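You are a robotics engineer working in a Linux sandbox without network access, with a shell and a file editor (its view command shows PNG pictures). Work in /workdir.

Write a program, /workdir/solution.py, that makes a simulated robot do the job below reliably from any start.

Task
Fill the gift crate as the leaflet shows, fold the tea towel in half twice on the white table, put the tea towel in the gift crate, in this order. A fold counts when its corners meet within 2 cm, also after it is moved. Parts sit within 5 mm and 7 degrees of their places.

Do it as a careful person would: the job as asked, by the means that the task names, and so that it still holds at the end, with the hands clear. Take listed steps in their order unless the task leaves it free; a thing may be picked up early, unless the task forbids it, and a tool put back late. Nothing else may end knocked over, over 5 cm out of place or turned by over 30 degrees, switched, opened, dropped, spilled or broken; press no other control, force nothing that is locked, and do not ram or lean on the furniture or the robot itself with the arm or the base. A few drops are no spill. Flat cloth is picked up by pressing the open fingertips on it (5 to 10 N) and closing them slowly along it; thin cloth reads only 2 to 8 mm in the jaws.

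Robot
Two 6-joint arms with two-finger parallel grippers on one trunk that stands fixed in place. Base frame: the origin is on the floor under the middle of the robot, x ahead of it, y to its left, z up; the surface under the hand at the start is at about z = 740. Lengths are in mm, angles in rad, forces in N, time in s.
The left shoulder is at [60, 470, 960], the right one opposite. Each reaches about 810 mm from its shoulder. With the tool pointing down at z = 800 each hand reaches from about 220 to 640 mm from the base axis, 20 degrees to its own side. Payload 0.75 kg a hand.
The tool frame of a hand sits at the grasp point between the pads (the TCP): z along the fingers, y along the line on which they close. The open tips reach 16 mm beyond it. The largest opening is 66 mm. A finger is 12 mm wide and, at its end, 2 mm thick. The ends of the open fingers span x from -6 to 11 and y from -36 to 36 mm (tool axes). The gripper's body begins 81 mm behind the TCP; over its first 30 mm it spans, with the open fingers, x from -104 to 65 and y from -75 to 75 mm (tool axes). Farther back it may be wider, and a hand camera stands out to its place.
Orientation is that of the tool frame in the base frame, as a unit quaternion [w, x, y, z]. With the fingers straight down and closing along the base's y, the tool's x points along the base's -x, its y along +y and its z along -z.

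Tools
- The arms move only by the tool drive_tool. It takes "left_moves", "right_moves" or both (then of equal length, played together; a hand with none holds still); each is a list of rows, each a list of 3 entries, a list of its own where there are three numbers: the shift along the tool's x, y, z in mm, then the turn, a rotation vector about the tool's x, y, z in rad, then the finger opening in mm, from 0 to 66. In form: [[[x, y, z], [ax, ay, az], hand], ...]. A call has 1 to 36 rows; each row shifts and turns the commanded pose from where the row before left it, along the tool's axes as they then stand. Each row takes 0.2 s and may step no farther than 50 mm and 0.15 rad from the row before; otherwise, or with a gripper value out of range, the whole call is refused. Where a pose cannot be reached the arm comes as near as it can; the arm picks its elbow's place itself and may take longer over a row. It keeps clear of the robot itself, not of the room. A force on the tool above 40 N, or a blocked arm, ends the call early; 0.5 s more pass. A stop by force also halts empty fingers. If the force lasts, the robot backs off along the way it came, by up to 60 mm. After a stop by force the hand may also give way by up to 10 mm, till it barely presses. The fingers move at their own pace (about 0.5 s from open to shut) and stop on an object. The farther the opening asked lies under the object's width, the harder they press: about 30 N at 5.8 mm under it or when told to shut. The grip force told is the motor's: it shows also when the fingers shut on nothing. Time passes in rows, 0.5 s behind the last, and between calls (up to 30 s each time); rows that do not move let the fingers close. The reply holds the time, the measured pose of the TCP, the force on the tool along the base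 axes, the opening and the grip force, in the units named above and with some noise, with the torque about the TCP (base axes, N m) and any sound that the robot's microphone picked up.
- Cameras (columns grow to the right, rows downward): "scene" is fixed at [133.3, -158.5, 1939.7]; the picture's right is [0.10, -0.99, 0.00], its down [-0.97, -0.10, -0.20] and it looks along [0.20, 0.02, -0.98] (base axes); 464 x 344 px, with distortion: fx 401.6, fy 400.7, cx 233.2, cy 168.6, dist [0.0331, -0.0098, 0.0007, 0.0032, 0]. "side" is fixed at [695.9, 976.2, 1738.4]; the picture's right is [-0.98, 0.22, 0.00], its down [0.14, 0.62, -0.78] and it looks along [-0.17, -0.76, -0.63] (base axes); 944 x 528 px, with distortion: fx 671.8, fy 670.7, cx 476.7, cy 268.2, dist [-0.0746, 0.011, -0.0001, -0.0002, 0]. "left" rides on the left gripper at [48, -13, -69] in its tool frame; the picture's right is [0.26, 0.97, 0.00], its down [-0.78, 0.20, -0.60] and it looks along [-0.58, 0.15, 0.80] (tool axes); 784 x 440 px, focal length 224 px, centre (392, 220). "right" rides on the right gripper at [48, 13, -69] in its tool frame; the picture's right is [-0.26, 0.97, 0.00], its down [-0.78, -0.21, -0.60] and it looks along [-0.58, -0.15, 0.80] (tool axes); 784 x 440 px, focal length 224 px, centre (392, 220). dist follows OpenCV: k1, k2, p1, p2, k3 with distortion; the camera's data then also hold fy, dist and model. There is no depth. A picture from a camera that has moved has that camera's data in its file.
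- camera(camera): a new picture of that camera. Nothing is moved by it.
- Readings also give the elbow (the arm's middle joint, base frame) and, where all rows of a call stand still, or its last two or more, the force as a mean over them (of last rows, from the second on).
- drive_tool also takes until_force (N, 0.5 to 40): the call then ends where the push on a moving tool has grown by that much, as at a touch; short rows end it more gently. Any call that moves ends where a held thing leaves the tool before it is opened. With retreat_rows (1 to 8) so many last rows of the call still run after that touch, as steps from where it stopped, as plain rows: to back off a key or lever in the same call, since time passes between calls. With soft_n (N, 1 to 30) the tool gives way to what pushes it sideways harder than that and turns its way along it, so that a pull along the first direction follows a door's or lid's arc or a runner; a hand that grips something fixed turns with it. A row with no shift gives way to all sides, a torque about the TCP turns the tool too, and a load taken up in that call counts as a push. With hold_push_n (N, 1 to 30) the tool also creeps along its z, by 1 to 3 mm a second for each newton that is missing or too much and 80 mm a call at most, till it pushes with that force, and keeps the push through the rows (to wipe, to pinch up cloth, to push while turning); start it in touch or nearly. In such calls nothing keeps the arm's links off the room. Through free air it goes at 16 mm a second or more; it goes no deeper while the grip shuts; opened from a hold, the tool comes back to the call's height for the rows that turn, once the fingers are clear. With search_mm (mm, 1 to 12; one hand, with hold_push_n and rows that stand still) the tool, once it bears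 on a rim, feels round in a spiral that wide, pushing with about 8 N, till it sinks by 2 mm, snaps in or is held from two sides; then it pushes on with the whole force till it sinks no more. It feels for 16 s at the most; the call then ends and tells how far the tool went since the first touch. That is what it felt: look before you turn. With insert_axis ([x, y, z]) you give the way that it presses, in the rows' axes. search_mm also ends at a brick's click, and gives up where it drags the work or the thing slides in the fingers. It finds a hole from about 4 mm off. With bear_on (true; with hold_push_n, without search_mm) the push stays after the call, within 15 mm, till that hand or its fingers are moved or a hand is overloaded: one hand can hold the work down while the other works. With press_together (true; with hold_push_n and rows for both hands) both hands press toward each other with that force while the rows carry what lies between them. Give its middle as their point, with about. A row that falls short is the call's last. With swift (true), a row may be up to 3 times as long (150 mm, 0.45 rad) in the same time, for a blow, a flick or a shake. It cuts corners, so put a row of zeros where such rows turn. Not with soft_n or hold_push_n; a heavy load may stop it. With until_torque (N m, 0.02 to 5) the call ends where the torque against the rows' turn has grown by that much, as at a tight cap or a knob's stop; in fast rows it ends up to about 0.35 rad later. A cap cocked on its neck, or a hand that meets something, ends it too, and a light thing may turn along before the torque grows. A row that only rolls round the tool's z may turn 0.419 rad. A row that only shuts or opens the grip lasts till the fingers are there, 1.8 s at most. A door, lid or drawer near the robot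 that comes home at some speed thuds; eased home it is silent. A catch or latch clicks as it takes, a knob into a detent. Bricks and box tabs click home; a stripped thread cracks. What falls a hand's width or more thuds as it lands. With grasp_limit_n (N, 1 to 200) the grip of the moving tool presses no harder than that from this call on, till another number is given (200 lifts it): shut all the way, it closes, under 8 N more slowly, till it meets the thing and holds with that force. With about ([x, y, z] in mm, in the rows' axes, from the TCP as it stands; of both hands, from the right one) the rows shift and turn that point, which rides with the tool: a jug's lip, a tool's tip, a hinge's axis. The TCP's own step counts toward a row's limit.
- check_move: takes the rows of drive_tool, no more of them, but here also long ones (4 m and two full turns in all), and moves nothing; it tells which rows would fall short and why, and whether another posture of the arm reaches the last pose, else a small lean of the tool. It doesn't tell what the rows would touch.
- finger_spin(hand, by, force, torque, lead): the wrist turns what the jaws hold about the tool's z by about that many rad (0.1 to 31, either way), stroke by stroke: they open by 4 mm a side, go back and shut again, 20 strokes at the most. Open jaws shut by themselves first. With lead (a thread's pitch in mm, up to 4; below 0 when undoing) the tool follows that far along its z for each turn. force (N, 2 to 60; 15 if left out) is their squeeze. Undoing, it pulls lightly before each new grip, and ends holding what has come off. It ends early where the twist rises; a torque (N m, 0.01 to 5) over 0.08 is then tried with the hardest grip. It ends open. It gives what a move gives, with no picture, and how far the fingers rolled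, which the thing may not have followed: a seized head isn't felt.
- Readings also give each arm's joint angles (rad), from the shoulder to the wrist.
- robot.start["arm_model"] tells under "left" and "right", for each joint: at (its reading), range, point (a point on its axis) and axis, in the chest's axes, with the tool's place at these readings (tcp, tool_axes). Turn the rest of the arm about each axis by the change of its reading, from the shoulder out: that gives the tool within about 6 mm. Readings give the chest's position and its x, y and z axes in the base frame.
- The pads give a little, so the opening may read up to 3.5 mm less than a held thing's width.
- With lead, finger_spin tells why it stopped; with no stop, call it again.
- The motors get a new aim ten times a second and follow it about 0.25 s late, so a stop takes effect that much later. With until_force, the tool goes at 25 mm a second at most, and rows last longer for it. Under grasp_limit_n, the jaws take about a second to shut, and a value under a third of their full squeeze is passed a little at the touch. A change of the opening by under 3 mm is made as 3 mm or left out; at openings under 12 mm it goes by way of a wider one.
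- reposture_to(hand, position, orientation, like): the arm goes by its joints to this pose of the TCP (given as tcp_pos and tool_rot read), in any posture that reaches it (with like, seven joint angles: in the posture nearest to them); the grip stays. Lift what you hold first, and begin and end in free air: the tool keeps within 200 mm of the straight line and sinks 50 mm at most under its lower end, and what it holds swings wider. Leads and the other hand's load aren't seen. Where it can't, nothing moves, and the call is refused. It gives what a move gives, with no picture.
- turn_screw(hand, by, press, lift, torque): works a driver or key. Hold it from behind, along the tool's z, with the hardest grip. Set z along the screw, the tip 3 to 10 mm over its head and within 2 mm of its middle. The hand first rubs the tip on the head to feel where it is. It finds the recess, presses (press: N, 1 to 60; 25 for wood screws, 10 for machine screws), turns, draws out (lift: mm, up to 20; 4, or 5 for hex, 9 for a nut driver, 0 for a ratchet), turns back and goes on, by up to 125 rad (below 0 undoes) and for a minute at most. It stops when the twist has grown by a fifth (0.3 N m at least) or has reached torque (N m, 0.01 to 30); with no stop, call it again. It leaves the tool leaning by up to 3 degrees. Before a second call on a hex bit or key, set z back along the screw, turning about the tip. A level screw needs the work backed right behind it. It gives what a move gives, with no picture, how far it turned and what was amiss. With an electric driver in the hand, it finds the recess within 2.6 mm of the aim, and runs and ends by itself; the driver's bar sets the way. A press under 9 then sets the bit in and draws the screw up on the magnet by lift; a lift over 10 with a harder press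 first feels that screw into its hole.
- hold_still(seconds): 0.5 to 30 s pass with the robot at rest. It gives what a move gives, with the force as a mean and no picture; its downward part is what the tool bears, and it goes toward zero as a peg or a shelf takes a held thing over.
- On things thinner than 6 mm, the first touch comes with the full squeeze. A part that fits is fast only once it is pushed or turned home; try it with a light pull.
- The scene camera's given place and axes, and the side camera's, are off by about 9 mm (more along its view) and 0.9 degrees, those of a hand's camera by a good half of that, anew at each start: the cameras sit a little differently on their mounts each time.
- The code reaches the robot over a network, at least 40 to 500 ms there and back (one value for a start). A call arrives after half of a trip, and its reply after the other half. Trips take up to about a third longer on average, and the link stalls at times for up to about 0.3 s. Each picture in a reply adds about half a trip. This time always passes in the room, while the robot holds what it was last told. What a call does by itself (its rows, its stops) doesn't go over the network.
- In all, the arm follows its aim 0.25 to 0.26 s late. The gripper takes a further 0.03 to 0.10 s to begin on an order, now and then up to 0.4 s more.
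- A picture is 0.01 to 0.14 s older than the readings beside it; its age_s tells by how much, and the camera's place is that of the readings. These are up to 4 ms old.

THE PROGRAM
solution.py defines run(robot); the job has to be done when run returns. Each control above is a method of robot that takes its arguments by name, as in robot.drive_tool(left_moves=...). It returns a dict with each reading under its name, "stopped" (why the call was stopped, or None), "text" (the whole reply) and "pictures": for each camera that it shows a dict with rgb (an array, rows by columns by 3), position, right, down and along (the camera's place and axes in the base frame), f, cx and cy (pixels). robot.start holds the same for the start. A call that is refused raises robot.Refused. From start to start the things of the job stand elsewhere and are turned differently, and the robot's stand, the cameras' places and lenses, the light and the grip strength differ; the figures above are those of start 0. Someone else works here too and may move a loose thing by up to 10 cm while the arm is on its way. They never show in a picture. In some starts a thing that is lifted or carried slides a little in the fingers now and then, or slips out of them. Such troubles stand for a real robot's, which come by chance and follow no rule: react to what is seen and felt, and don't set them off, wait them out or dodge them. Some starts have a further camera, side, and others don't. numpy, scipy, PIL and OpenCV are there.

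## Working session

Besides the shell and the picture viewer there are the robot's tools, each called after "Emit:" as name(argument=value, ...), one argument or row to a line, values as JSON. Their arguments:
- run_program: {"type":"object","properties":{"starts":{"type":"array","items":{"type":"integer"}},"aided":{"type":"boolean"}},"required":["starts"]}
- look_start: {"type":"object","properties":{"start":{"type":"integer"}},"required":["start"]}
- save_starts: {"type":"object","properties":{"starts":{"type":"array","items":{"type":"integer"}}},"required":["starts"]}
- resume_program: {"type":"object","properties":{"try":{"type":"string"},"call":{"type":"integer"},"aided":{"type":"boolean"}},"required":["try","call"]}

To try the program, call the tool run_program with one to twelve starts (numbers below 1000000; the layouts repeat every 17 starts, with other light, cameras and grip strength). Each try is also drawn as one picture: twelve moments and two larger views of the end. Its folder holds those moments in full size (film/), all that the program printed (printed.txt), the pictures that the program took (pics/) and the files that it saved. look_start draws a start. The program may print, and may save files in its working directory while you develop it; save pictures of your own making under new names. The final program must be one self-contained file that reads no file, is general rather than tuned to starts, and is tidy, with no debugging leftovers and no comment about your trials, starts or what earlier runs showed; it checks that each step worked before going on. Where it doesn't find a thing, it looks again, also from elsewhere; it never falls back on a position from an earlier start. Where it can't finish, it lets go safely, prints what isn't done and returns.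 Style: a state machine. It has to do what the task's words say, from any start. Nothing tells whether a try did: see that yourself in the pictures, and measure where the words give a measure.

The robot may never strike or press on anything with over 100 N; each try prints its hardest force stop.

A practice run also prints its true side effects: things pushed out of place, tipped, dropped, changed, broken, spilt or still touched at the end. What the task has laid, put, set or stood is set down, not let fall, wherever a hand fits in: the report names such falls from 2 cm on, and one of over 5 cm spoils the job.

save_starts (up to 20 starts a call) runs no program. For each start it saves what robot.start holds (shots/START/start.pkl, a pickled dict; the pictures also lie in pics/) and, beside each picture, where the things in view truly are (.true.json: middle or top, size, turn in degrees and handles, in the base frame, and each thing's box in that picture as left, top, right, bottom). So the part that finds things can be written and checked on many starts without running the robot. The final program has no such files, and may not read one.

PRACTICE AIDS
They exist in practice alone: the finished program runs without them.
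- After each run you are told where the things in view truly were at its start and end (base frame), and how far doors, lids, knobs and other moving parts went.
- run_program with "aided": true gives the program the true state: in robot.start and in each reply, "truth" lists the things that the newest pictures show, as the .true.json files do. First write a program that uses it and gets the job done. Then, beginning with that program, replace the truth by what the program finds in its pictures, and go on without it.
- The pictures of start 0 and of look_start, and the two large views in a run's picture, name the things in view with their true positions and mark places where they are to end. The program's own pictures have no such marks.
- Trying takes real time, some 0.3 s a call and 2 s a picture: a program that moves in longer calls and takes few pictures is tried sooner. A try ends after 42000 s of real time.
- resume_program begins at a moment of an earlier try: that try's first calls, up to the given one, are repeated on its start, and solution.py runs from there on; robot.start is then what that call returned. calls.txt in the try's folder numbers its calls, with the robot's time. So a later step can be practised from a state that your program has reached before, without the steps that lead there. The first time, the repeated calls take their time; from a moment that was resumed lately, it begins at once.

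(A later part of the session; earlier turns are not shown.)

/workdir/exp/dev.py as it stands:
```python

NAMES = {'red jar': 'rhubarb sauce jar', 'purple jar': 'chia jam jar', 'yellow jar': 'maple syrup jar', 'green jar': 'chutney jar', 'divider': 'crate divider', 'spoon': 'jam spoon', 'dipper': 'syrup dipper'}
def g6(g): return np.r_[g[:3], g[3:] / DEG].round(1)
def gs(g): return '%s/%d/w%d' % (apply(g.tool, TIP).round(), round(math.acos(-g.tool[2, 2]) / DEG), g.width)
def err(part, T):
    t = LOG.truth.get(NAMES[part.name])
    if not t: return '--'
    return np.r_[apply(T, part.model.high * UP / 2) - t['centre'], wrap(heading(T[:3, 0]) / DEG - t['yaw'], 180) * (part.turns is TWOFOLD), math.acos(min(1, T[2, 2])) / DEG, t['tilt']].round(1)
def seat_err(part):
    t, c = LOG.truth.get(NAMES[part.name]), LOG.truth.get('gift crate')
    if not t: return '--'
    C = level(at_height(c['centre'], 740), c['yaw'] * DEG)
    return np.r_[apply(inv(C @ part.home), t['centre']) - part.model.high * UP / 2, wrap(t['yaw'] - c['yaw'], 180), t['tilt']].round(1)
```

View /workdir/tmp/a.png

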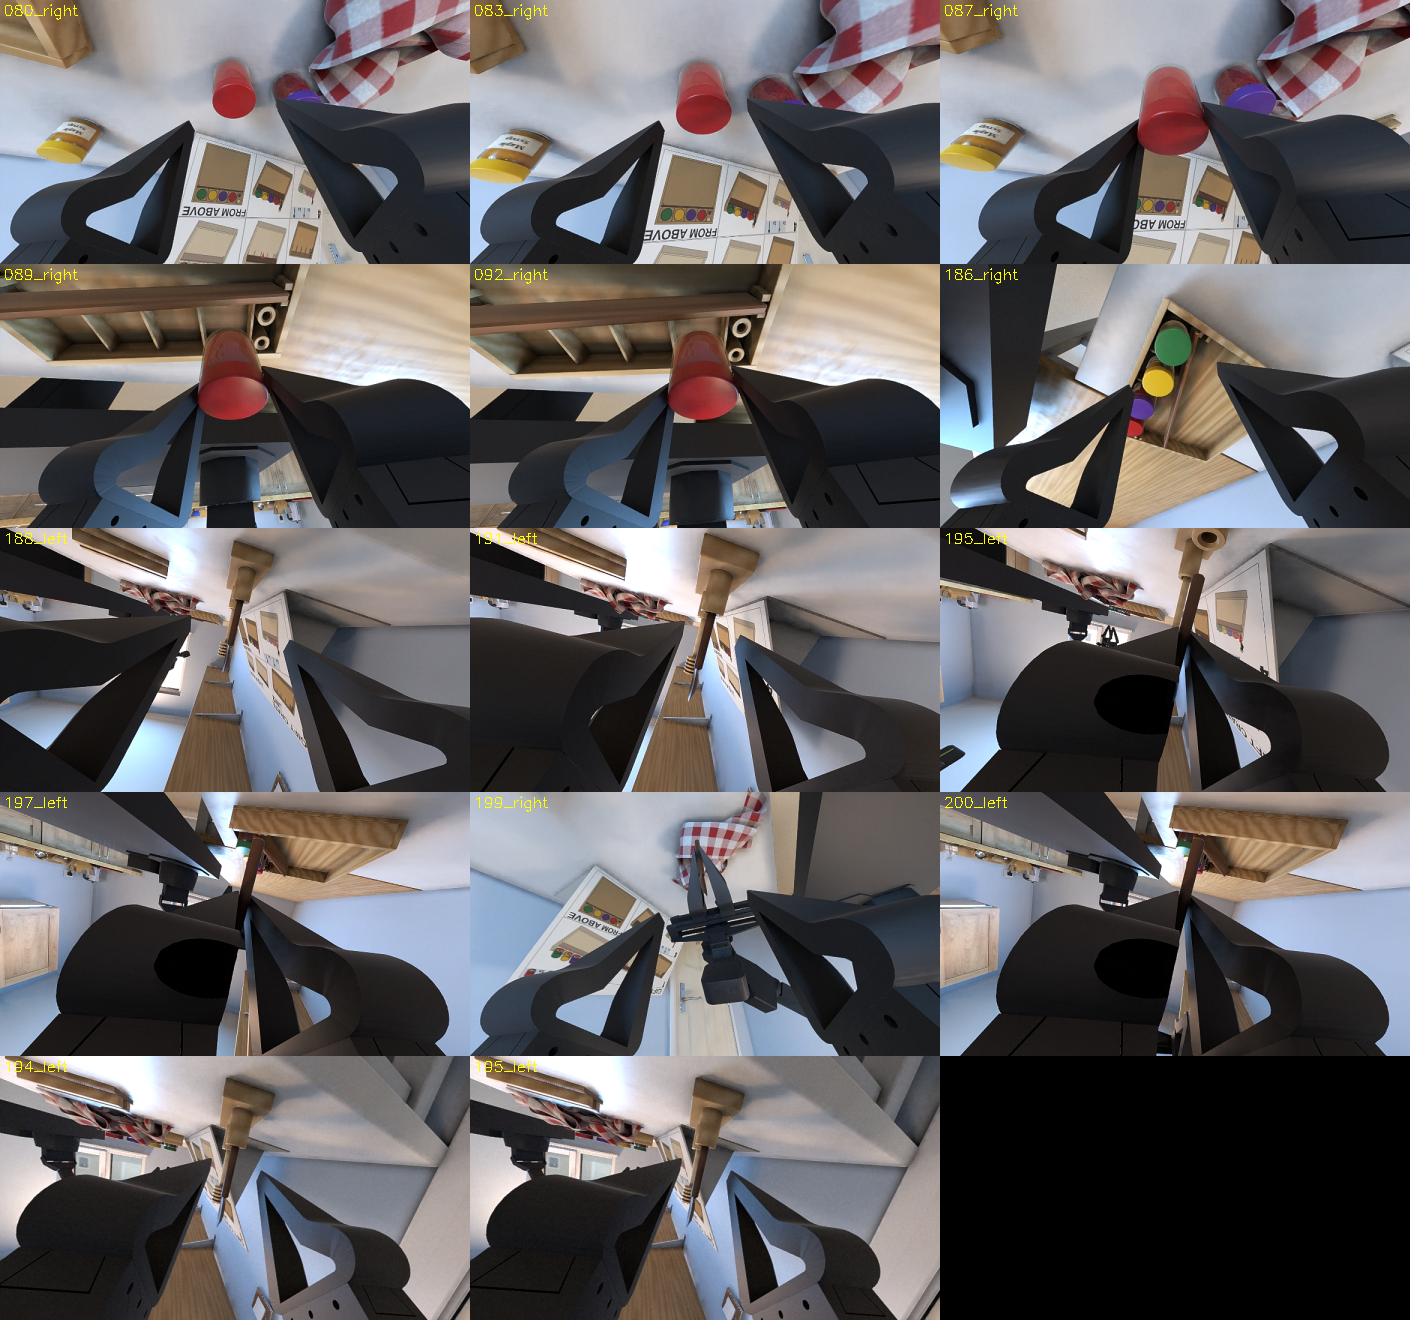

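```bash
cd /workdir && wc -l src/*.py exp/*.py && cat build.sh && cat src/a_geom.py src/b_view.py
```

```text
  167 src/a_geom.py
  233 src/b_view.py
  205 src/c_arm.py
  199 src/d_rig.py
  179 src/e_models.py
  167 src/f_plan.py
  167 src/g_bench.py
  183 src/h_fill.py
   22 exp/aid.py
   84 exp/core0.py
   35 exp/crate0.py
   13 exp/dev.py
   46 exp/e1.py
   23 exp/e2.py
   16 exp/e3.py
    7 exp/e4.py
   13 exp/e5.py
   22 exp/e6.py
   42 exp/logger.py
   11 exp/v1.py
   24 exp/v2.py
 1858 total
#!/bin/bash
# build.sh -> final solution (drops lines marked "# DEV"); build.sh exp/a.py ... -> dev build with logger
cd /workdir
if [ $# -eq 0 ]; then cat src/*.py | grep -v '# DEV$' > solution.py; else cat src/*.py exp/dev.py "$@" exp/logger.py > solution.py; fi
python3 -c "import solution"
import enum
import functools
import itertools
import math

import cv2
import numpy as np
from scipy import ndimage
from scipy.optimize import least_squares
from scipy.spatial import ConvexHull
from scipy.spatial.transform import Rotation

cv2.setNumThreads(1)

# --------------------------------------------------------------------------
# Geometry. Poses are 4x4 matrices, lengths mm, angles rad.
# --------------------------------------------------------------------------

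DEG = math.pi / 180
EX, EY, UP = np.eye(3)
TOOL_DOWN = np.diag([-1.0, 1.0, -1.0])


def vec(*v):
    return np.array(v, float)


def norm(v):
    return float(np.linalg.norm(v))


def unit(v):
    v = np.asarray(v, float)
    return v / (np.linalg.norm(v, axis=-1, keepdims=True) + 1e-12)


def wrap(angle, period=2 * math.pi):
    return (angle + period / 2) % period - period / 2


def ramp(x, zero, one):
    return np.clip((x - zero) / (one - zero), 0, 1)


def heading(v):
    return math.atan2(v[1], v[0])


def toward(angle):
    return vec(math.cos(angle), math.sin(angle), 0)


def at_height(p, z):
    return vec(p[0], p[1], z)


def rot(v):
    return cv2.Rodrigues(np.asarray(v, float))[0]


def rotvec(R):
    return Rotation.from_matrix(R).as_rotvec()


def pose(p=(0, 0, 0), R=np.eye(3)):
    T = np.eye(4)
    T[:3, :3], T[:3, 3] = R, p
    return T


def level(p, yaw=0.0):
    return pose(p, rot(yaw * UP))


def twist(x):
    return pose(x[:3], rot(x[3:6]))


def inv(T):
    return pose(-T[:3, :3].T @ T[:3, 3], T[:3, :3].T)


def apply(T, points):
    return np.asarray(points, float) @ T[:3, :3].T + T[:3, 3]


def shifted(T, d):
    return pose(T[:3, 3] + d, T[:3, :3])


def nudged(T, x):
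    """T shifted by x[:3] and turned about its own origin by x[3:], both in base axes."""
    return pose(T[:3, 3] + x[:3], rot(x[3:6]) @ T[:3, :3])


def gap(A, B):
    """The nudge that takes A to B."""
    return np.r_[B[:3, 3] - A[:3, 3], rotvec(B[:3, :3] @ A[:3, :3].T)]


def downward(yaw, lean=0.0, lean_to=None):
    """Tool axes: fingers down, camera looking toward yaw, tips leaning toward lean_to."""
    lean_to = yaw if lean_to is None else lean_to
    return rot(-lean * toward(lean_to + math.pi / 2)) @ rot(yaw * UP) @ TOOL_DOWN


def box(lo, hi):
    return np.array(list(itertools.product(*zip(lo, hi))), float)


def cylinder(radius, low, high, sides=16):
    ring = [radius * (1 + 3.3 / sides ** 2) * toward(2 * math.pi * i / sides) for i in range(sides)]
    return np.array([p + z * UP for z in (low, high) for p in ring])


def ellipsoid(radii, height):
    rings = [cylinder(math.cos(a), math.sin(a), -math.sin(a), 12) for a in vec(11, 33, 55, 77) * DEG]
    return np.vstack(rings) * radii + height * UP


def pieces(a, b, length):
    """The line from a to b cut into short edges, as an array (n, 2, 3)."""
    a, b = np.asarray(a, float), np.asarray(b, float)
    p = np.linspace(a, b, max(1, round(norm(b - a) / length)) + 1)
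    return np.stack([p[:-1], p[1:]], 1)


class Solid:
    """Convex parts, each given by its corners."""

    def __init__(self, *parts):
        self.parts = [np.asarray(part, float) for part in parts]
        self.planes, self.ridges, self.flanks = [], [], []
        for part in self.parts:
            hull = ConvexHull(part)
            bends = [(i, j, k) for (i, k), j in np.ndenumerate(hull.neighbors)
                     if i < j and hull.equations[i, :3] @ hull.equations[j, :3] < 0.9999]
            self.planes.append(np.unique(hull.equations.round(4), axis=0))
            self.ridges.append(np.array([part[np.delete(hull.simplices[i], k)] for i, _, k in bends]))
            self.flanks.append(np.array([hull.equations[[i, j]] for i, j, _ in bends]))
        points = np.vstack(self.parts + [pieces(a, b, 9)[:, 0] for a, b in np.concatenate(self.ridges)])
        self.points = points[np.unique((points / 4).round(), axis=0, return_index=True)[1]]
        self.low, self.high = points.min(0), points.max(0)

    def silhouette(self, index, eye):
        """The edges that bound a part as seen from the eye, each with the part on its left."""
        facing = self.flanks[index] @ np.r_[eye, 1] > 0
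        edges = self.ridges[index][facing[:, 0] != facing[:, 1]]
        side = np.cross(edges[:, 0] - eye, edges[:, 1] - eye) @ (self.parts[index].mean(0) - eye)
        return np.where(side[:, None, None] < 0, edges, edges[:, ::-1])

    def distance(self, points, far):
        """How near some points come, up to `far`; below zero where they are inside."""
        points = points[((points > self.low - abs(far)) & (points < self.high + abs(far))).all(1)]
        if not len(points):
            return far
        return min(far, *((planes[:, :3] @ points.T + planes[:, 3:]).max(0).min() for planes in self.planes))


def clearance(solid, T, others, far=30.0):
    """The gap between a solid at T and other solids with their poses, up to `far`."""
    for other, place in others:
        relative = inv(place) @ T
        points = apply(relative, solid.points)
        if (points.min(0) < other.high + abs(far)).all() and (points.max(0) > other.low - abs(far)).all():
            far = solid.distance(apply(inv(relative), other.points), other.distance(points, far))
    return far


# --------------------------------------------------------------------------
# Pictures, and fitting the edges of a model to them
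# --------------------------------------------------------------------------

TABLE = 740.0
# Direction (degrees) in the plane of log red and log blue over green, its tolerance, and full strength.
HUES = {"red": (2, 13, 0.7), "purple": (66, 18, 0.5), "yellow": (-83, 11, 0.6), "green": (-148, 25, 0.4),
        "wood": (-50, 24, 0.24)}


def camera_pose(picture):
    axes = np.column_stack([picture["right"], picture["down"], picture["along"]])
    return pose(picture["position"], Rotation.from_matrix(axes).as_matrix())


def sample(image, pixels, outside=0):
    """Bilinear lookup of an image at an array of pixel places."""
    flat = np.clip(np.nan_to_num(pixels), -1e4, 1e4).astype(np.float32).reshape(-1, 2)
    padded = np.pad(flat, ((0, 512 - len(flat) % 512), (0, 0))).reshape(-1, 512, 2)
    values = cv2.remap(image, padded, None, cv2.INTER_LINEAR, borderValue=(outside,) * 4)
    values = values.reshape((-1,) + image.shape[2:])[:len(flat)]
    return values.reshape(np.shape(pixels)[:-1] + image.shape[2:])


class View:
    """A picture with its camera. `hidden` marks what the robot itself covers."""

    def __init__(self, picture, T=None):
        self.rgb = np.asarray(picture["rgb"], np.float32)
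        self.T = camera_pose(picture) if T is None else T
        self.focal = vec(picture["f"], picture.get("fy", picture["f"]))
        self.centre = vec(picture["cx"], picture["cy"]) - 0.5
        self.dist = np.asarray(picture.get("dist", np.zeros(5)), float)
        self.hidden = np.zeros(self.rgb.shape[:2], np.uint8)

    @property
    def eye(self):
        return self.T[:3, 3]

    def project(self, points):
        c = (np.asarray(points, float) - self.eye) @ self.T[:3, :3]
        u = np.clip(c[..., :2] / np.maximum(c[..., 2:], 1e-3), -30, 30)
        if self.dist.any():
            k1, k2, p1, p2, k3 = self.dist
            x, y = u[..., :1], u[..., 1:]
            r = np.minimum(x * x + y * y, 1.5)
            skew = np.concatenate([2 * p1 * x * y + p2 * (r + 2 * x * x),
                                   p1 * (r + 2 * y * y) + 2 * p2 * x * y], -1)
            u = u * (1 + r * (k1 + r * (k2 + r * k3))) + skew
        return u * self.focal + self.centre

    def rays(self, pixels):
        u = (np.asarray(pixels, float) - self.centre) / self.focal
        if self.dist.any():
            u = cv2.undistortPoints(u.reshape(-1, 1, 2), np.eye(3), self.dist).reshape(u.shape)
        return unit(np.concatenate([u, np.ones_like(u[..., :1])], -1) @ self.T[:3, :3].T)

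    def on_plane(self, pixels, point, normal=UP):
        d = self.rays(pixels)
        return self.eye + d * (((point - self.eye) @ normal) / (d @ normal))[..., None]

    def on_level(self, pixels, z):
        return self.on_plane(pixels, z * UP)

    def shows(self, points):
        return sample(self.hidden, self.project(points), outside=255) == 0

    def cover(self, parts, margin=0):
        """A mask of the pixels that convex parts take up."""
        mask = np.zeros_like(self.hidden)
        for part in parts:
            depth = (part - self.eye) @ self.T[:3, 2] - 8
            front, back = depth > 0, depth <= 0
            share = depth[front, None] / (depth[front, None] - depth[back])
            cuts = part[front, None] + share[..., None] * (part[back] - part[front, None])
            if front.any():
                pixels = self.project(np.vstack([part[front], cuts.reshape(-1, 3)]))
                hull = cv2.convexHull(np.round(pixels).astype(np.int32))
                cv2.fillConvexPoly(mask, hull, 255)
                cv2.polylines(mask, [hull], True, 255, 2 * margin + 1)
        return mask

    def shades(self):
        """Log colours, counted from the white of the table."""
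        spots = floor_plan((260, -250), (620, 400), 6, TABLE).reshape(-1, 3)
        colours = sample(self.rgb, self.project(spots[self.shows(spots)]))
        if len(colours) < 500:
            colours = self.rgb[self.hidden == 0][::20]
        palest = colours.min(1)
        white = np.median(colours[palest >= np.percentile(palest, 65)], 0)
        return np.log(cv2.GaussianBlur(self.rgb, (0, 0), 0.6) / white + np.float32(0.04))

    def likeness(self, colour, where=...):
        """For each pixel, from 0 to 1, how much it has one of the HUES."""
        (hue, width, strength), shades = HUES[colour], self.shades[where]
        red, blue = (shades[..., i] - shades[..., 1] for i in (0, 2))
        off = abs(wrap(np.arctan2(blue, red) - hue * DEG)) / DEG
        return ramp(off, 1.6 * width, width) * ramp(np.hypot(red, blue), 0.4 * strength, strength)

    def read(self, image, points):
        """The values of an image of this view at points, not a number where they are out of sight."""
        return sample(np.where(self.hidden, np.nan, image).astype(np.float32), self.project(points), np.nan)


def floor_plan(low, high, cell, z):
    """A level grid of points; the first index runs along x."""
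    x, y = np.meshgrid(np.arange(low[0], high[0], cell), np.arange(low[1], high[1], cell), indexing="ij")
    return np.stack([x, y, np.full(x.shape, z)], -1).astype(float)


def behind_boxes(eye, points, boxes):
    """Which points are covered, seen from the eye, by axis-parallel boxes (low, high corner)."""
    boxes = np.asarray(boxes, float)
    d = (eye - points)[:, None] + 1e-9
    t0 = (boxes[:, 0] + 0.15 - points[:, None]) / d
    t1 = (boxes[:, 1] - 0.15 - points[:, None]) / d
    enter, leave = np.minimum(t0, t1).max(-1), np.maximum(t0, t1).min(-1)
    return ((enter < leave) & (leave > 0) & (enter < 1)).any(1)


def arc(centre, radius, count, first=0.0, last=2 * math.pi):
    """Short edges along a level circle, anticlockwise."""
    angles = np.linspace(first, last, count + 1)
    radius = radius * (1 + (angles[1] - angles[0]) ** 2 / 11)
    p = np.asarray(centre, float) + radius * np.array([toward(a) for a in angles])
    return np.stack([p[:-1], p[1:]], 1)


# How the colour left of an edge differs from that on its right.
ANY = vec(0, 0, 0)
LIGHTER = vec(0.4, 0.4, 0.2)
DARKER = -LIGHTER
WARMER = vec(1.2, 0.3, -1.5)


class EdgeFit:
    """Finds the parameters that lay a model's edges onto those in a picture.

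    `edges(x)` gives the edges (n, 2, 3) for parameters x, and `spread` is how far x may
    lie from zero. The result is `x`, its information matrix `info`, and the `share` of
    the `count` edges in sight that lie on an edge of the picture.
    """

    def __init__(self, view, edges, tones, spread, contrast=0.03):
        self.view, self.edges, self.contrast = view, edges, contrast
        self.spread = np.asarray(spread, float)
        self.x = np.zeros(len(spread))
        self.tones = np.broadcast_to(tones, (len(edges(self.x)), 3))
        self.info = np.zeros((len(spread),) * 2)
        self.share, self.count, self.score = 0.0, 0, 0.0
        self.random = np.random.default_rng(0)
        for scale in (1.0, 0.3):
            if not self.measure(scale):
                return
            self.search(scale)
        for _ in range(2):
            if not self.measure(0.0):
                return
            self.refine()

    def measure(self, scale):
        """Edge strength across each edge in sight, and how the edge moves with x."""
        view, edges = self.view, self.edges(self.x)
        ends = view.project(edges)
        along = ends[:, 1] - ends[:, 0]
        use = view.shows(edges).all(1) & view.shows(edges.mean(1)) & (np.hypot(*along.T) > 0.7)
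        self.used, self.count = use, int(use.sum())
        if self.count < 5:
            self.share = 0.0
            return False
        ends, along = ends[use], along[use]
        left = unit(along[:, ::-1] * (1, -1))
        moved = [view.project(self.edges(self.x + d)[use]).mean(1) for d in np.diag(self.spread * 1e-3)]
        self.slope = ((np.array(moved) - ends.mean(1)) * left).sum(-1).T / 1e-3
        self.reach = int(np.clip(3 * scale * np.linalg.norm(self.slope, axis=1).max(), 0, 70)) + 7
        spots = ends[:, :1] + np.linspace(0.1, 0.9, 7)[:, None] * along[:, None]
        offsets = np.arange(-self.reach, self.reach + 0.1, 0.5)
        spots = spots[:, :, None] + offsets[:, None] * left[:, None, None]
        colours = sample(view.rgb, spots).mean(1)
        covered = ndimage.maximum_filter1d(sample(view.hidden, spots, outside=255).max(1), 7) > 0
        level = ndimage.uniform_filter1d(colours.mean(-1), 41, mode="nearest") + 20
        change = 2 * ndimage.gaussian_filter1d(colours, 1.5, axis=1, order=1) / level[..., None]
        tones = self.tones[use]
        signed = np.einsum("ikc,ic->ik", change, tones)
        either = np.hypot(change @ LIGHTER, change @ WARMER)
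        self.strength = np.where(tones.any(1)[:, None], np.maximum(signed, 0), either) * ~covered
        self.covered = covered
        return True

    def search(self, scale):
        """Annealed random search for the best overall match."""
        merit = self.strength ** 2 / (self.strength ** 2 + (2 * self.contrast) ** 2)
        merit = (merit - 0.7 * ndimage.uniform_filter1d(merit, 25, mode="nearest")) * ~self.covered
        here = self.x / self.spread
        stiffness = self.slope.T @ self.slope / self.count
        rows = np.arange(self.count) * merit.shape[1]
        tries = self.random.normal(size=(4000, len(here))) * scale * 1.2
        tries[0] = 0
        for blur in (4.0, 2.5, 1.6, 1.0, 0.6):
            blur = min(blur, self.reach / 8)
            field = ndimage.gaussian_filter1d(ndimage.maximum_filter1d(merit, 2 * int(blur) + 1), 1.5 * blur)
            jitter = np.linalg.cholesky(np.linalg.inv(stiffness / (0.5 * blur) ** 2 + np.eye(len(here)) * 9))
            for _ in range(2):
                index = np.clip(2 * (tries @ self.slope.T + self.reach) + 0.5, 0, merit.shape[1] - 1)
                score = field.ravel()[index.astype(int) + rows].mean(1) - 0.003 * ((here + tries) ** 2).sum(1)
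                best = tries[np.argsort(-score)[:100]]
                offspring = np.repeat(best, 10, 0)
                tries = np.vstack([best, offspring + self.random.normal(size=offspring.shape) @ jitter.T])
        self.x = (here + best[0]) * self.spread

    def refine(self):
        """Robust least squares on the nearest strong edge."""
        s, rows = self.strength, np.arange(self.count)
        offsets = np.arange(s.shape[1]) / 2 - self.reach
        peaks = (s >= np.roll(s, 1, 1)) & (s > np.roll(s, -1, 1))
        k = np.clip((s * peaks * np.exp(-offsets ** 2 / 8)).argmax(1), 1, s.shape[1] - 2)
        before, top, after = s[rows, k - 1], s[rows, k], s[rows, k + 1]
        found = offsets[k] + np.clip(0.25 * (after - before) / (2 * top - before - after + 1e-9), -0.3, 0.3)
        trust = top ** 2 / (top ** 2 + self.contrast ** 2)
        here, step = self.x / self.spread, np.zeros(len(self.x))
        for width in (2.0, 1.2, 0.8, 0.6):
            weight = trust / (1 + ((found - self.slope @ step) / width) ** 2) ** 2 / 0.5 ** 2
            info = (self.slope.T * weight) @ self.slope
            step = np.linalg.solve(info + np.eye(len(here)), self.slope.T @ (weight * found) - here)
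        self.x = (here + step) * self.spread
        self.info = info / np.outer(self.spread, self.spread)
        self.miss = found - self.slope @ step
        self.matched = (abs(self.miss) < 1.0) & (top > 0.6 * self.contrast)
        self.share = float(self.matched.mean())
        self.score = float((trust * np.exp(-self.miss ** 2)).mean())
```

```bash
cd /workdir && cat src/c_arm.py src/d_rig.py
```

```text
# --------------------------------------------------------------------------
# The arms: kinematics, shape, and the error between reading and true pose
# --------------------------------------------------------------------------

OPEN = 66.0
TIP = vec(3, 0, 16)  # middle of the fingertips in the tool frame
FLANGE = np.array([[0.0, 0, 1], [0, 1, 0], [-1, 0, 0]])

# One finger in the tool frame, y counted from its pad: straight edges and convex parts.
FINGER_EDGES = [((-2.1, 0.33, 14.7), (-23.6, 6.3, -44.7)), ((7.0, 0.1, 17.95), (-0.2, 0.0, 17.7)),
                ((14.9, 14.75, -12.0), (8.9, 2.35, 17.2)), ((8.0, 2.2, -21.9), (11.3, 4.2, -39.6)),
                ((11.5, 5.9, -50.95), (2.0, 6.2, -50.75))]
FINGER_PARTS = [
    [(8, 0, 18), (-1, 0, 18), (9, 2, 17), (-1, 2, 17), (15, 15, -12), (-12, 15, -12),
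     (19, 4, -37), (20, 24, -37), (-26, 7, -50), (-26, 25, -50)],
    [(x, y, z) for x, z in ((20, -36), (28, -44), (30, -50), (19, -80), (-26, -50), (-26, -80)) for y in (5, 27)]]
# The rest of the hand: rail, housing, camera and wrist.
PALM_PARTS = [box((-32, -75, -111), (24, 75, -81)),
              [(x, y, z) for x, z in ((-104, -97), (-114, -119), (-68, -138), (-32, -134), (-32, -108))
               for y in (-25, 25)],
              box((24, -22, -92), (65, 22, -68)), box((-38, -38, -220), (38, 38, -111))]

# Joint zeros, place and tilt of the arm's foot, and the camera's seat: how far each may be off.
ARM_SPREAD = np.r_[vec(0.8, 0.7, 0.7, 2.5, 1.8, 2.5) * DEG, 7, 7, 7, vec(0.15, 0.15) * DEG,
                   3.5, 3.5, 3.5, vec(0.35, 0.35, 0.35) * DEG]
# How far each joint trails its command, and what a stretched arm adds to that.
FRICTION = vec(2.2, 3.5, 5.8, 3.0, 3.0, 1.8) / 1000
STRETCH_FRICTION = vec(0, 8.5, 0, 0, 0, 0) / 1000
STRETCH_SAG = vec(0, 11, 6, 0, 0, 0) / 1000


class Arm:
    def __init__(self, side, start):
        model = start["arm_model"][side]
        self.side = side
        self.outward = 1 if side == "left" else -1
        self.signs = vec(-self.outward, 1, 1, -self.outward, 1, -self.outward)
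        points = np.array(model["point"])
        self.shoulder = points[1] + start["chest position"]
        self.upper, self.fore = norm(points[3] - points[1]), norm(points[5] - points[3])
        self.length = norm(model["tcp"] - points[5])
        self.limits = np.delete(np.array(model["range"]), 2, 0)
        at = np.delete(model["at"], 2) * self.signs
        elbow = points[3] - points[1]
        self.crook = math.atan2(elbow @ toward(at[0]), elbow[2]) - at[1]
        self.error = np.zeros(len(ARM_SPREAD))
        self.read(start)
        self.seat = inv(self.reading) @ camera_pose(start["pictures"][side])
        self.opening = min(self.width, OPEN)
        self.rest()

    def rest(self):
        """Take it that the arm is told to stay where it is."""
        self.command, self.aim = self.reading, self.solve(self.reading)
        self.trim, self.play = np.zeros(6), np.zeros(6)

    def read(self, reply):
        w, x, y, z = reply[self.side + "_tool_rot"]
        self.reading = pose(reply[self.side + "_tcp_pos"], Rotation.from_quat([x, y, z, w]).as_matrix())
        self.joints = np.delete(reply[self.side + "_joint angles"], 2) * self.signs
        self.force = np.array(reply[self.side + "_force"])
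        self.width = reply[self.side + "_width"]

    def links(self, q):
        """Elbow, wrist and tool pose for joint angles."""
        R = rot(q[0] * UP)
        elbow = self.shoulder + R @ rot((q[1] + self.crook) * EY)[:, 2] * self.upper
        R = R @ rot((q[1] + q[2] - math.pi / 2) * EY)
        wrist = elbow + R[:, 0] * self.fore
        R = R @ rot(q[3] * EX) @ rot(q[4] * EY)
        return elbow, wrist, pose(wrist + R[:, 0] * self.length, R @ rot(q[5] * EX) @ FLANGE)

    def solve(self, T):
        """Joint angles for a tool pose as it is read, or for the nearest one in reach."""
        w = T[:3, 3] - T[:3, 2] * self.length - self.shoulder
        d, rise = min(max(norm(w), 100), self.upper + self.fore - 1), math.asin(w[2] / norm(w))
        lift = rise + math.acos((self.upper ** 2 + d * d - self.fore ** 2) / (2 * self.upper * d))
        pitch = math.acos((self.fore ** 2 + d * d - self.upper ** 2) / (2 * self.fore * d)) - rise
        M = (rot(heading(w) * UP) @ rot(pitch * EY)).T @ T[:3, :3] @ FLANGE.T
        return vec(heading(w), math.pi / 2 - lift - self.crook, pitch + lift + self.crook,
                   math.atan2(M[1, 0], -M[2, 0]), math.acos(min(1, M[0, 0])), math.atan2(M[0, 1], M[0, 2]))

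    def foot(self, error):
        return pose(self.shoulder) @ twist(np.r_[error[6:11], 0]) @ pose(-self.shoulder)

    def deviation(self, q, error):
        """The motion that takes the pose read at these joint angles to the true one."""
        return self.foot(error) @ self.links(q + error[:6])[2] @ inv(self.links(q)[2])

    def joints_for(self, T):
        """The joint readings with which the tool is truly at T."""
        return self.solve(inv(self.foot(self.error)) @ T) - self.error[:6]

    def pose_at(self, q):
        return self.foot(self.error) @ self.links(q + self.error[:6])[2]

    def strain(self, T):
        """How awkward it is to hold the tool at T; infinite where it is out of easy reach."""
        spare = self.upper + self.fore - norm(T[:3, 3] - T[:3, 2] * self.length - self.shoulder - self.error[6:9])
        if not 8 < spare < 470:
            return math.inf
        q = self.joints_for(T)
        if q[4] < 0.22 or (q < self.limits[:, 0] + 0.1).any() or (q > self.limits[:, 1] - 0.1).any():
            return math.inf
        return 3 * ramp(spare, 90, 8) ** 2 + 2 * ramp(q[4], 0.7, 0.22) ** 2 + (q[3] / 2) ** 2 + (q[5] / 3) ** 4

    def between(self, A, B, step, eased=False):
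        """Poses after A up to B, about `step` mm apart, with the joints turning evenly and no hump on the way."""
        q0, q1 = self.joints_for(A), self.joints_for(B)

        def at(s):
            T = self.pose_at(q0 + (q1 - q0) * s)
            return shifted(T, (A[2, 3] + (B[2, 3] - A[2, 3]) * s - T[2, 3]) * UP)
        track = [at(s) for s in np.linspace(0, 1, 7)]
        effort = 6 * max(max(norm(g[:3]), 300 * norm(g[3:])) for g in map(gap, track, track[1:]))
        pace = np.ones(math.ceil(effort / step + 0.01))
        pace = np.r_[0.4, pace, 0.4] if eased else pace
        return [at(s) for s in pace.cumsum() / pace.sum()]

    @property
    def pose(self):
        return self.deviation(self.joints, self.error) @ self.reading

    @property
    def goal(self):
        """The true pose that the arm was last sent to."""
        return self.pose_at(self.aim)

    @property
    def camera(self):
        return nudged(self.seat, self.error[11:])

    def parts(self):
        """Convex parts of the whole arm as it stands."""
        elbow, wrist, _ = self.links(self.joints)
        cube, T = box((-36,) * 3, (36,) * 3), self.pose
        return ([apply(T, part) for part in fingers(FINGER_PARTS, self.width) + PALM_PARTS]
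                + [np.vstack([elbow + cube, end + cube]) for end in (wrist, self.shoulder)])


def fingers(shapes, width):
    """Shapes of one finger, placed for both fingers at an opening."""
    return [(np.array(shape) + EY * width / 2) * (1, side, 1) for side in (-1, 1) for shape in shapes]


@functools.lru_cache(None)
def hand(opening):
    return Solid(*fingers(FINGER_PARTS, opening), *PALM_PARTS)


class Path:
    """Rows for one arm, given as true poses. Each joint is led by as much as its friction holds it back."""

    def __init__(self, arm):
        self.arm, self.rows = arm, []
        self.end, self.opening = arm.goal, arm.opening
        self.trim, self.play, self.wanted = arm.trim, arm.play, arm.aim + arm.trim

    def add(self, T):
        arm = self.arm
        aim = arm.joints_for(T)
        self.play = np.clip(self.play + (aim + self.trim - self.wanted) / 0.0008, -1, 1)
        self.end, self.wanted = T, aim + self.trim
        stretch = norm((T[:3, 3] - 100 * T[:3, 2] - arm.shoulder)[:2]) / 500
        lead = self.play * (FRICTION + stretch * STRETCH_FRICTION) - stretch * STRETCH_SAG
        self.rows.append((arm.links(self.wanted + lead)[2], self.opening, aim, self.trim, self.play))
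        return self

    def correct(self, gain=1.0, height=True):
        """Make up for what the arm stands off its goal; with height false, only sideways."""
        arm = self.arm
        goal = arm.goal if height else pose(at_height(arm.goal[:3, 3], arm.pose[2, 3]), arm.goal[:3, :3])
        self.trim = np.clip(self.trim + gain * (arm.joints_for(goal) - arm.joints_for(arm.pose)), -0.05, 0.05)
        return self

    def open(self, opening):
        """Set the opening for the rows that follow."""
        self.opening = float(np.clip(opening, 0, OPEN))
        return self

    def wait(self, rows):
        for _ in range(rows):
            self.add(self.end)
        return self

    def line(self, T, step=40.0, rows=None):
        """Straight to T, at most `step` mm a row."""
        first, way = self.end, gap(self.end, T)
        rows = max(rows or 1, math.ceil(max(norm(way[:3]) / step, norm(way[3:]) / min(0.13, step / 150))))
        for i in range(rows):
            self.add(nudged(first, way * (i + 1) / rows))
        return self

    def by(self, d, step=40.0):
        return self.line(shifted(self.end, d), step)

    def swing(self, T, step=100.0):
        """To T with all joints turning evenly."""
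        track, trim = self.arm.between(self.end, T, step, eased=True), self.trim
        for i, place in enumerate(track, 1):
            self.trim = trim * (1 - i / len(track))
            self.add(place)
        return self


# --------------------------------------------------------------------------
# Calibration while working: every sighting of a standing thing ties the cameras together
# --------------------------------------------------------------------------

SCENE_SPREAD = np.r_[6, 6, 10, vec(0.6, 0.6, 0.6) * DEG]
SIGHTING_NOISE = np.r_[0.6, 0.6, 0.6, vec(0.15, 0.15, 0.15) * DEG]


class Unknown:
    def __init__(self, size):
        self.error = np.zeros(size)


class Landmark(Unknown):
    """A thing that stands level and still."""

    def __init__(self, place, yaw):
        super().__init__(3)
        self.first, self.turn = level(place, yaw), pose()

    def placed(self, error):
        return nudged(self.first, vec(error[0], error[1], 0, 0, 0, error[2]))

    @property
    def pose(self):
        return self.placed(self.error) @ self.turn


class Survey:
    """Least squares over the `error` of all that is registered."""

    def __init__(self):
        self.slots, self.spread, self.facts = {}, np.zeros(0), []

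    def register(self, owner, spread):
        self.slots[owner] = np.arange(len(spread)) + len(self.spread)
        self.spread = np.r_[self.spread, spread]
        return owner

    def landmark(self, T, z=TABLE):
        return self.register(Landmark(at_height(T[:3, 3], z), heading(T[:3, 0])), (60, 60, 0.3))

    def add(self, owners, residual):
        """Add a fact: residual(*errors of the owners) should be zero, with unit variance."""
        self.facts.append({"owners": owners, "residual": residual, "at": None})
        for _ in range(3):
            self.solve()

    def linearise(self, fact, index, x):
        cuts = np.cumsum([len(owner.error) for owner in fact["owners"]])[:-1]
        values = [fact["residual"](*np.split(y * self.spread[index], cuts))
                  for y in np.vstack([x, x + 1e-3 * np.eye(len(x))])]
        fact.update(at=x, value=values[0], slope=(np.array(values[1:]) - values[0]).T / 1e-3)

    def solve(self):
        x = np.concatenate([owner.error for owner in self.slots]) / self.spread
        normal, pull = np.eye(len(x)), -x
        for fact in self.facts:
            index = np.concatenate([self.slots[owner] for owner in fact["owners"]])
            fresh = fact["at"] is None
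            if fresh or abs(x[index] - fact["at"]).max() > 0.4:
                self.linearise(fact, index, x[index])
            miss = fact["value"] + fact["slope"] @ (x[index] - fact["at"])
            weight = 0.1 if fresh else 1 / (1 + miss @ miss / 25)
            normal[np.ix_(index, index)] += weight * fact["slope"].T @ fact["slope"]
            pull[index] -= weight * fact["slope"].T @ miss
        x = (x + np.linalg.solve(normal, pull)) * self.spread
        for owner, index in self.slots.items():
            owner.error = x[index]


def whitener(info, vague, noise):
    """The matrix that scales a miss to unit variance; the rows of `noise` are further errors of a fit."""
    covariance = np.linalg.inv(info + np.diag(vague ** -2.0)) + noise.T @ noise
    return np.linalg.inv(np.linalg.cholesky(covariance))


# --------------------------------------------------------------------------
# The robot: moving and looking in true coordinates
# --------------------------------------------------------------------------

class Trouble(Exception):
    """A step did not work."""


class Rig:
    def __init__(self, robot):
        self.robot = robot
        self.survey = Survey()
        self.left, self.right = self.arms = [Arm(side, robot.start) for side in ("left", "right")]
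        self.scene = self.survey.register(Unknown(6), SCENE_SPREAD)
        for arm in self.arms:
            self.survey.register(arm, ARM_SPREAD)
            self.anchor(arm)
            self.seat_camera(self.view(arm, robot.start["pictures"][arm.side]), 1.0)

    def anchor(self, arm):
        """The fingertips lie within some millimetres of where they are read."""
        q, tip = arm.joints, arm.reading[:3, 3]
        self.survey.add([arm], lambda error: (apply(arm.deviation(q, error), tip) - tip) / 5)

    def seat_camera(self, view, scale=0.3):
        """Learn from the fingers in a picture how the hand's camera sits."""
        arm = view.arm
        seat = arm.camera
        outline = np.concatenate([pieces(a, b, 5) for a, b in FINGER_EDGES])
        one, other = fingers([outline], arm.width)
        edges = np.concatenate([one, other[:, ::-1]])
        fit = EdgeFit(View(view.picture, seat), lambda x: apply(seat @ inv(nudged(seat, x)), edges),
                      LIGHTER, ARM_SPREAD[11:] * scale, contrast=0.1)
        if fit.share > 0.5:
            found = nudged(seat, fit.x)
            scaled = whitener(3 * fit.info, 10 * ARM_SPREAD[11:], np.diag(0.03 * ARM_SPREAD[11:]))
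            self.survey.add([arm], lambda error: scaled @ gap(found, nudged(arm.seat, error[11:])))

    def view(self, arm, picture):
        view = View(picture)
        told = view.T
        view.arm, view.picture = arm, picture
        if arm is None:
            view.owner, view.placed = self.scene, lambda error: nudged(told, error)
        else:
            q, reading = arm.joints, told @ inv(arm.seat)
            view.owner = arm
            view.placed = lambda error: arm.deviation(q, error) @ reading @ nudged(arm.seat, error[11:])
            arm.reading = reading
        view.T = view.placed(view.owner.error)
        for other in self.arms:
            view.hidden |= view.cover(other.parts()[:4 if other is arm else None], 1 if arm is None else 2)
        return view

    def look(self, arm=None):
        """A new picture from an arm's camera, or from the scene camera."""
        name = "scene" if arm is None else arm.side
        return self.view(arm, self.robot.camera(camera=name)["pictures"][name])

    def sighted(self, view, mark, fit):
        """Tell the survey that a rigid fit in this view shows the landmark."""
        blur = np.r_[(fit.pose[:3, 3] - view.eye) * 0.8 / fit.size, 0, 0, 0]
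        scaled = whitener(fit.info, np.r_[50, 50, 50, 0.3, 0.3, 0.3], np.vstack([np.diag(SIGHTING_NOISE), blur]))
        quarters = round(heading((inv(mark.first) @ fit.pose)[:3, 0]) / (math.pi / 2))
        before, after = inv(fit.pivot) @ view.T, level((0, 0, 0), quarters * math.pi / 2) @ inv(fit.pose) @ fit.pivot

        def residual(camera_error, mark_error):
            return scaled @ gap(np.eye(4), before @ inv(view.placed(camera_error)) @ mark.placed(mark_error) @ after)
        self.survey.add([view.owner, mark], residual)
        corrected = view.placed(view.owner.error)
        fit.pose, view.T = corrected @ inv(view.T) @ fit.pose, corrected

    def run(self, *paths, **options):
        """Play paths together. Returns why they were stopped, or None."""
        paths = [path for path in paths if path.rows]
        total = max((len(path.rows) for path in paths), default=0)
        for first in range(0, total, 36):
            moves, swift = {}, False
            for path in paths:
                arm, rows = path.arm, []
                for i in range(first, min(first + 36, total)):
                    before = arm.command
                    arm.command, arm.opening, arm.aim, arm.trim, arm.play = path.rows[min(i, len(path.rows) - 1)]
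                    step = inv(before) @ arm.command
                    shift, turn = step[:3, 3], rotvec(step[:3, :3])
                    swift |= norm(shift) > 49.9 or norm(turn) > 0.149
                    rows.append([np.round(shift, 4).tolist(), np.round(turn, 6).tolist(), arm.opening])
                moves[arm.side + "_moves"] = rows
            reply = self.robot.drive_tool(**moves, **options, **({"swift": True} if swift else {}))
            for arm in self.arms:
                arm.read(reply)
            if reply["stopped"]:
                dbg('STOP', reply["stopped"])  # DEV
                for path in paths:
                    path.arm.rest()
                return reply["stopped"]
        return None

    def align(self, arm):
        """Send the arm to where it is by an absolute pose, so that its commanded pose is known."""
        x, y, z, w = Rotation.from_matrix(arm.reading[:3, :3]).as_quat()
        like = np.insert(arm.joints * arm.signs, 2, 0)
        reply = self.robot.reposture_to(hand=arm.side, position=arm.reading[:3, 3].tolist(),
                                        orientation=[w, x, y, z], like=like.tolist())
        arm.rest()
        arm.read(reply)

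    def settle(self, *arms, within=1.5, tries=2):
        """Make up for sag and friction until the arms stand at their goals."""
        for _ in range(tries):
            dbg('   off', *[g6(gap(arm.goal, arm.pose)) for arm in arms])  # DEV
            astray = [arm for arm in arms if norm(gap(arm.pose, arm.goal) * (1, 1, 0.5, 50, 50, 100)) > within]
            if not astray:
                return
            self.move(*(Path(arm).correct().wait(1) for arm in astray))

    def move(self, *paths, **options):
        stopped = self.run(*paths, **options)
        if stopped:
            raise Trouble(stopped)
```

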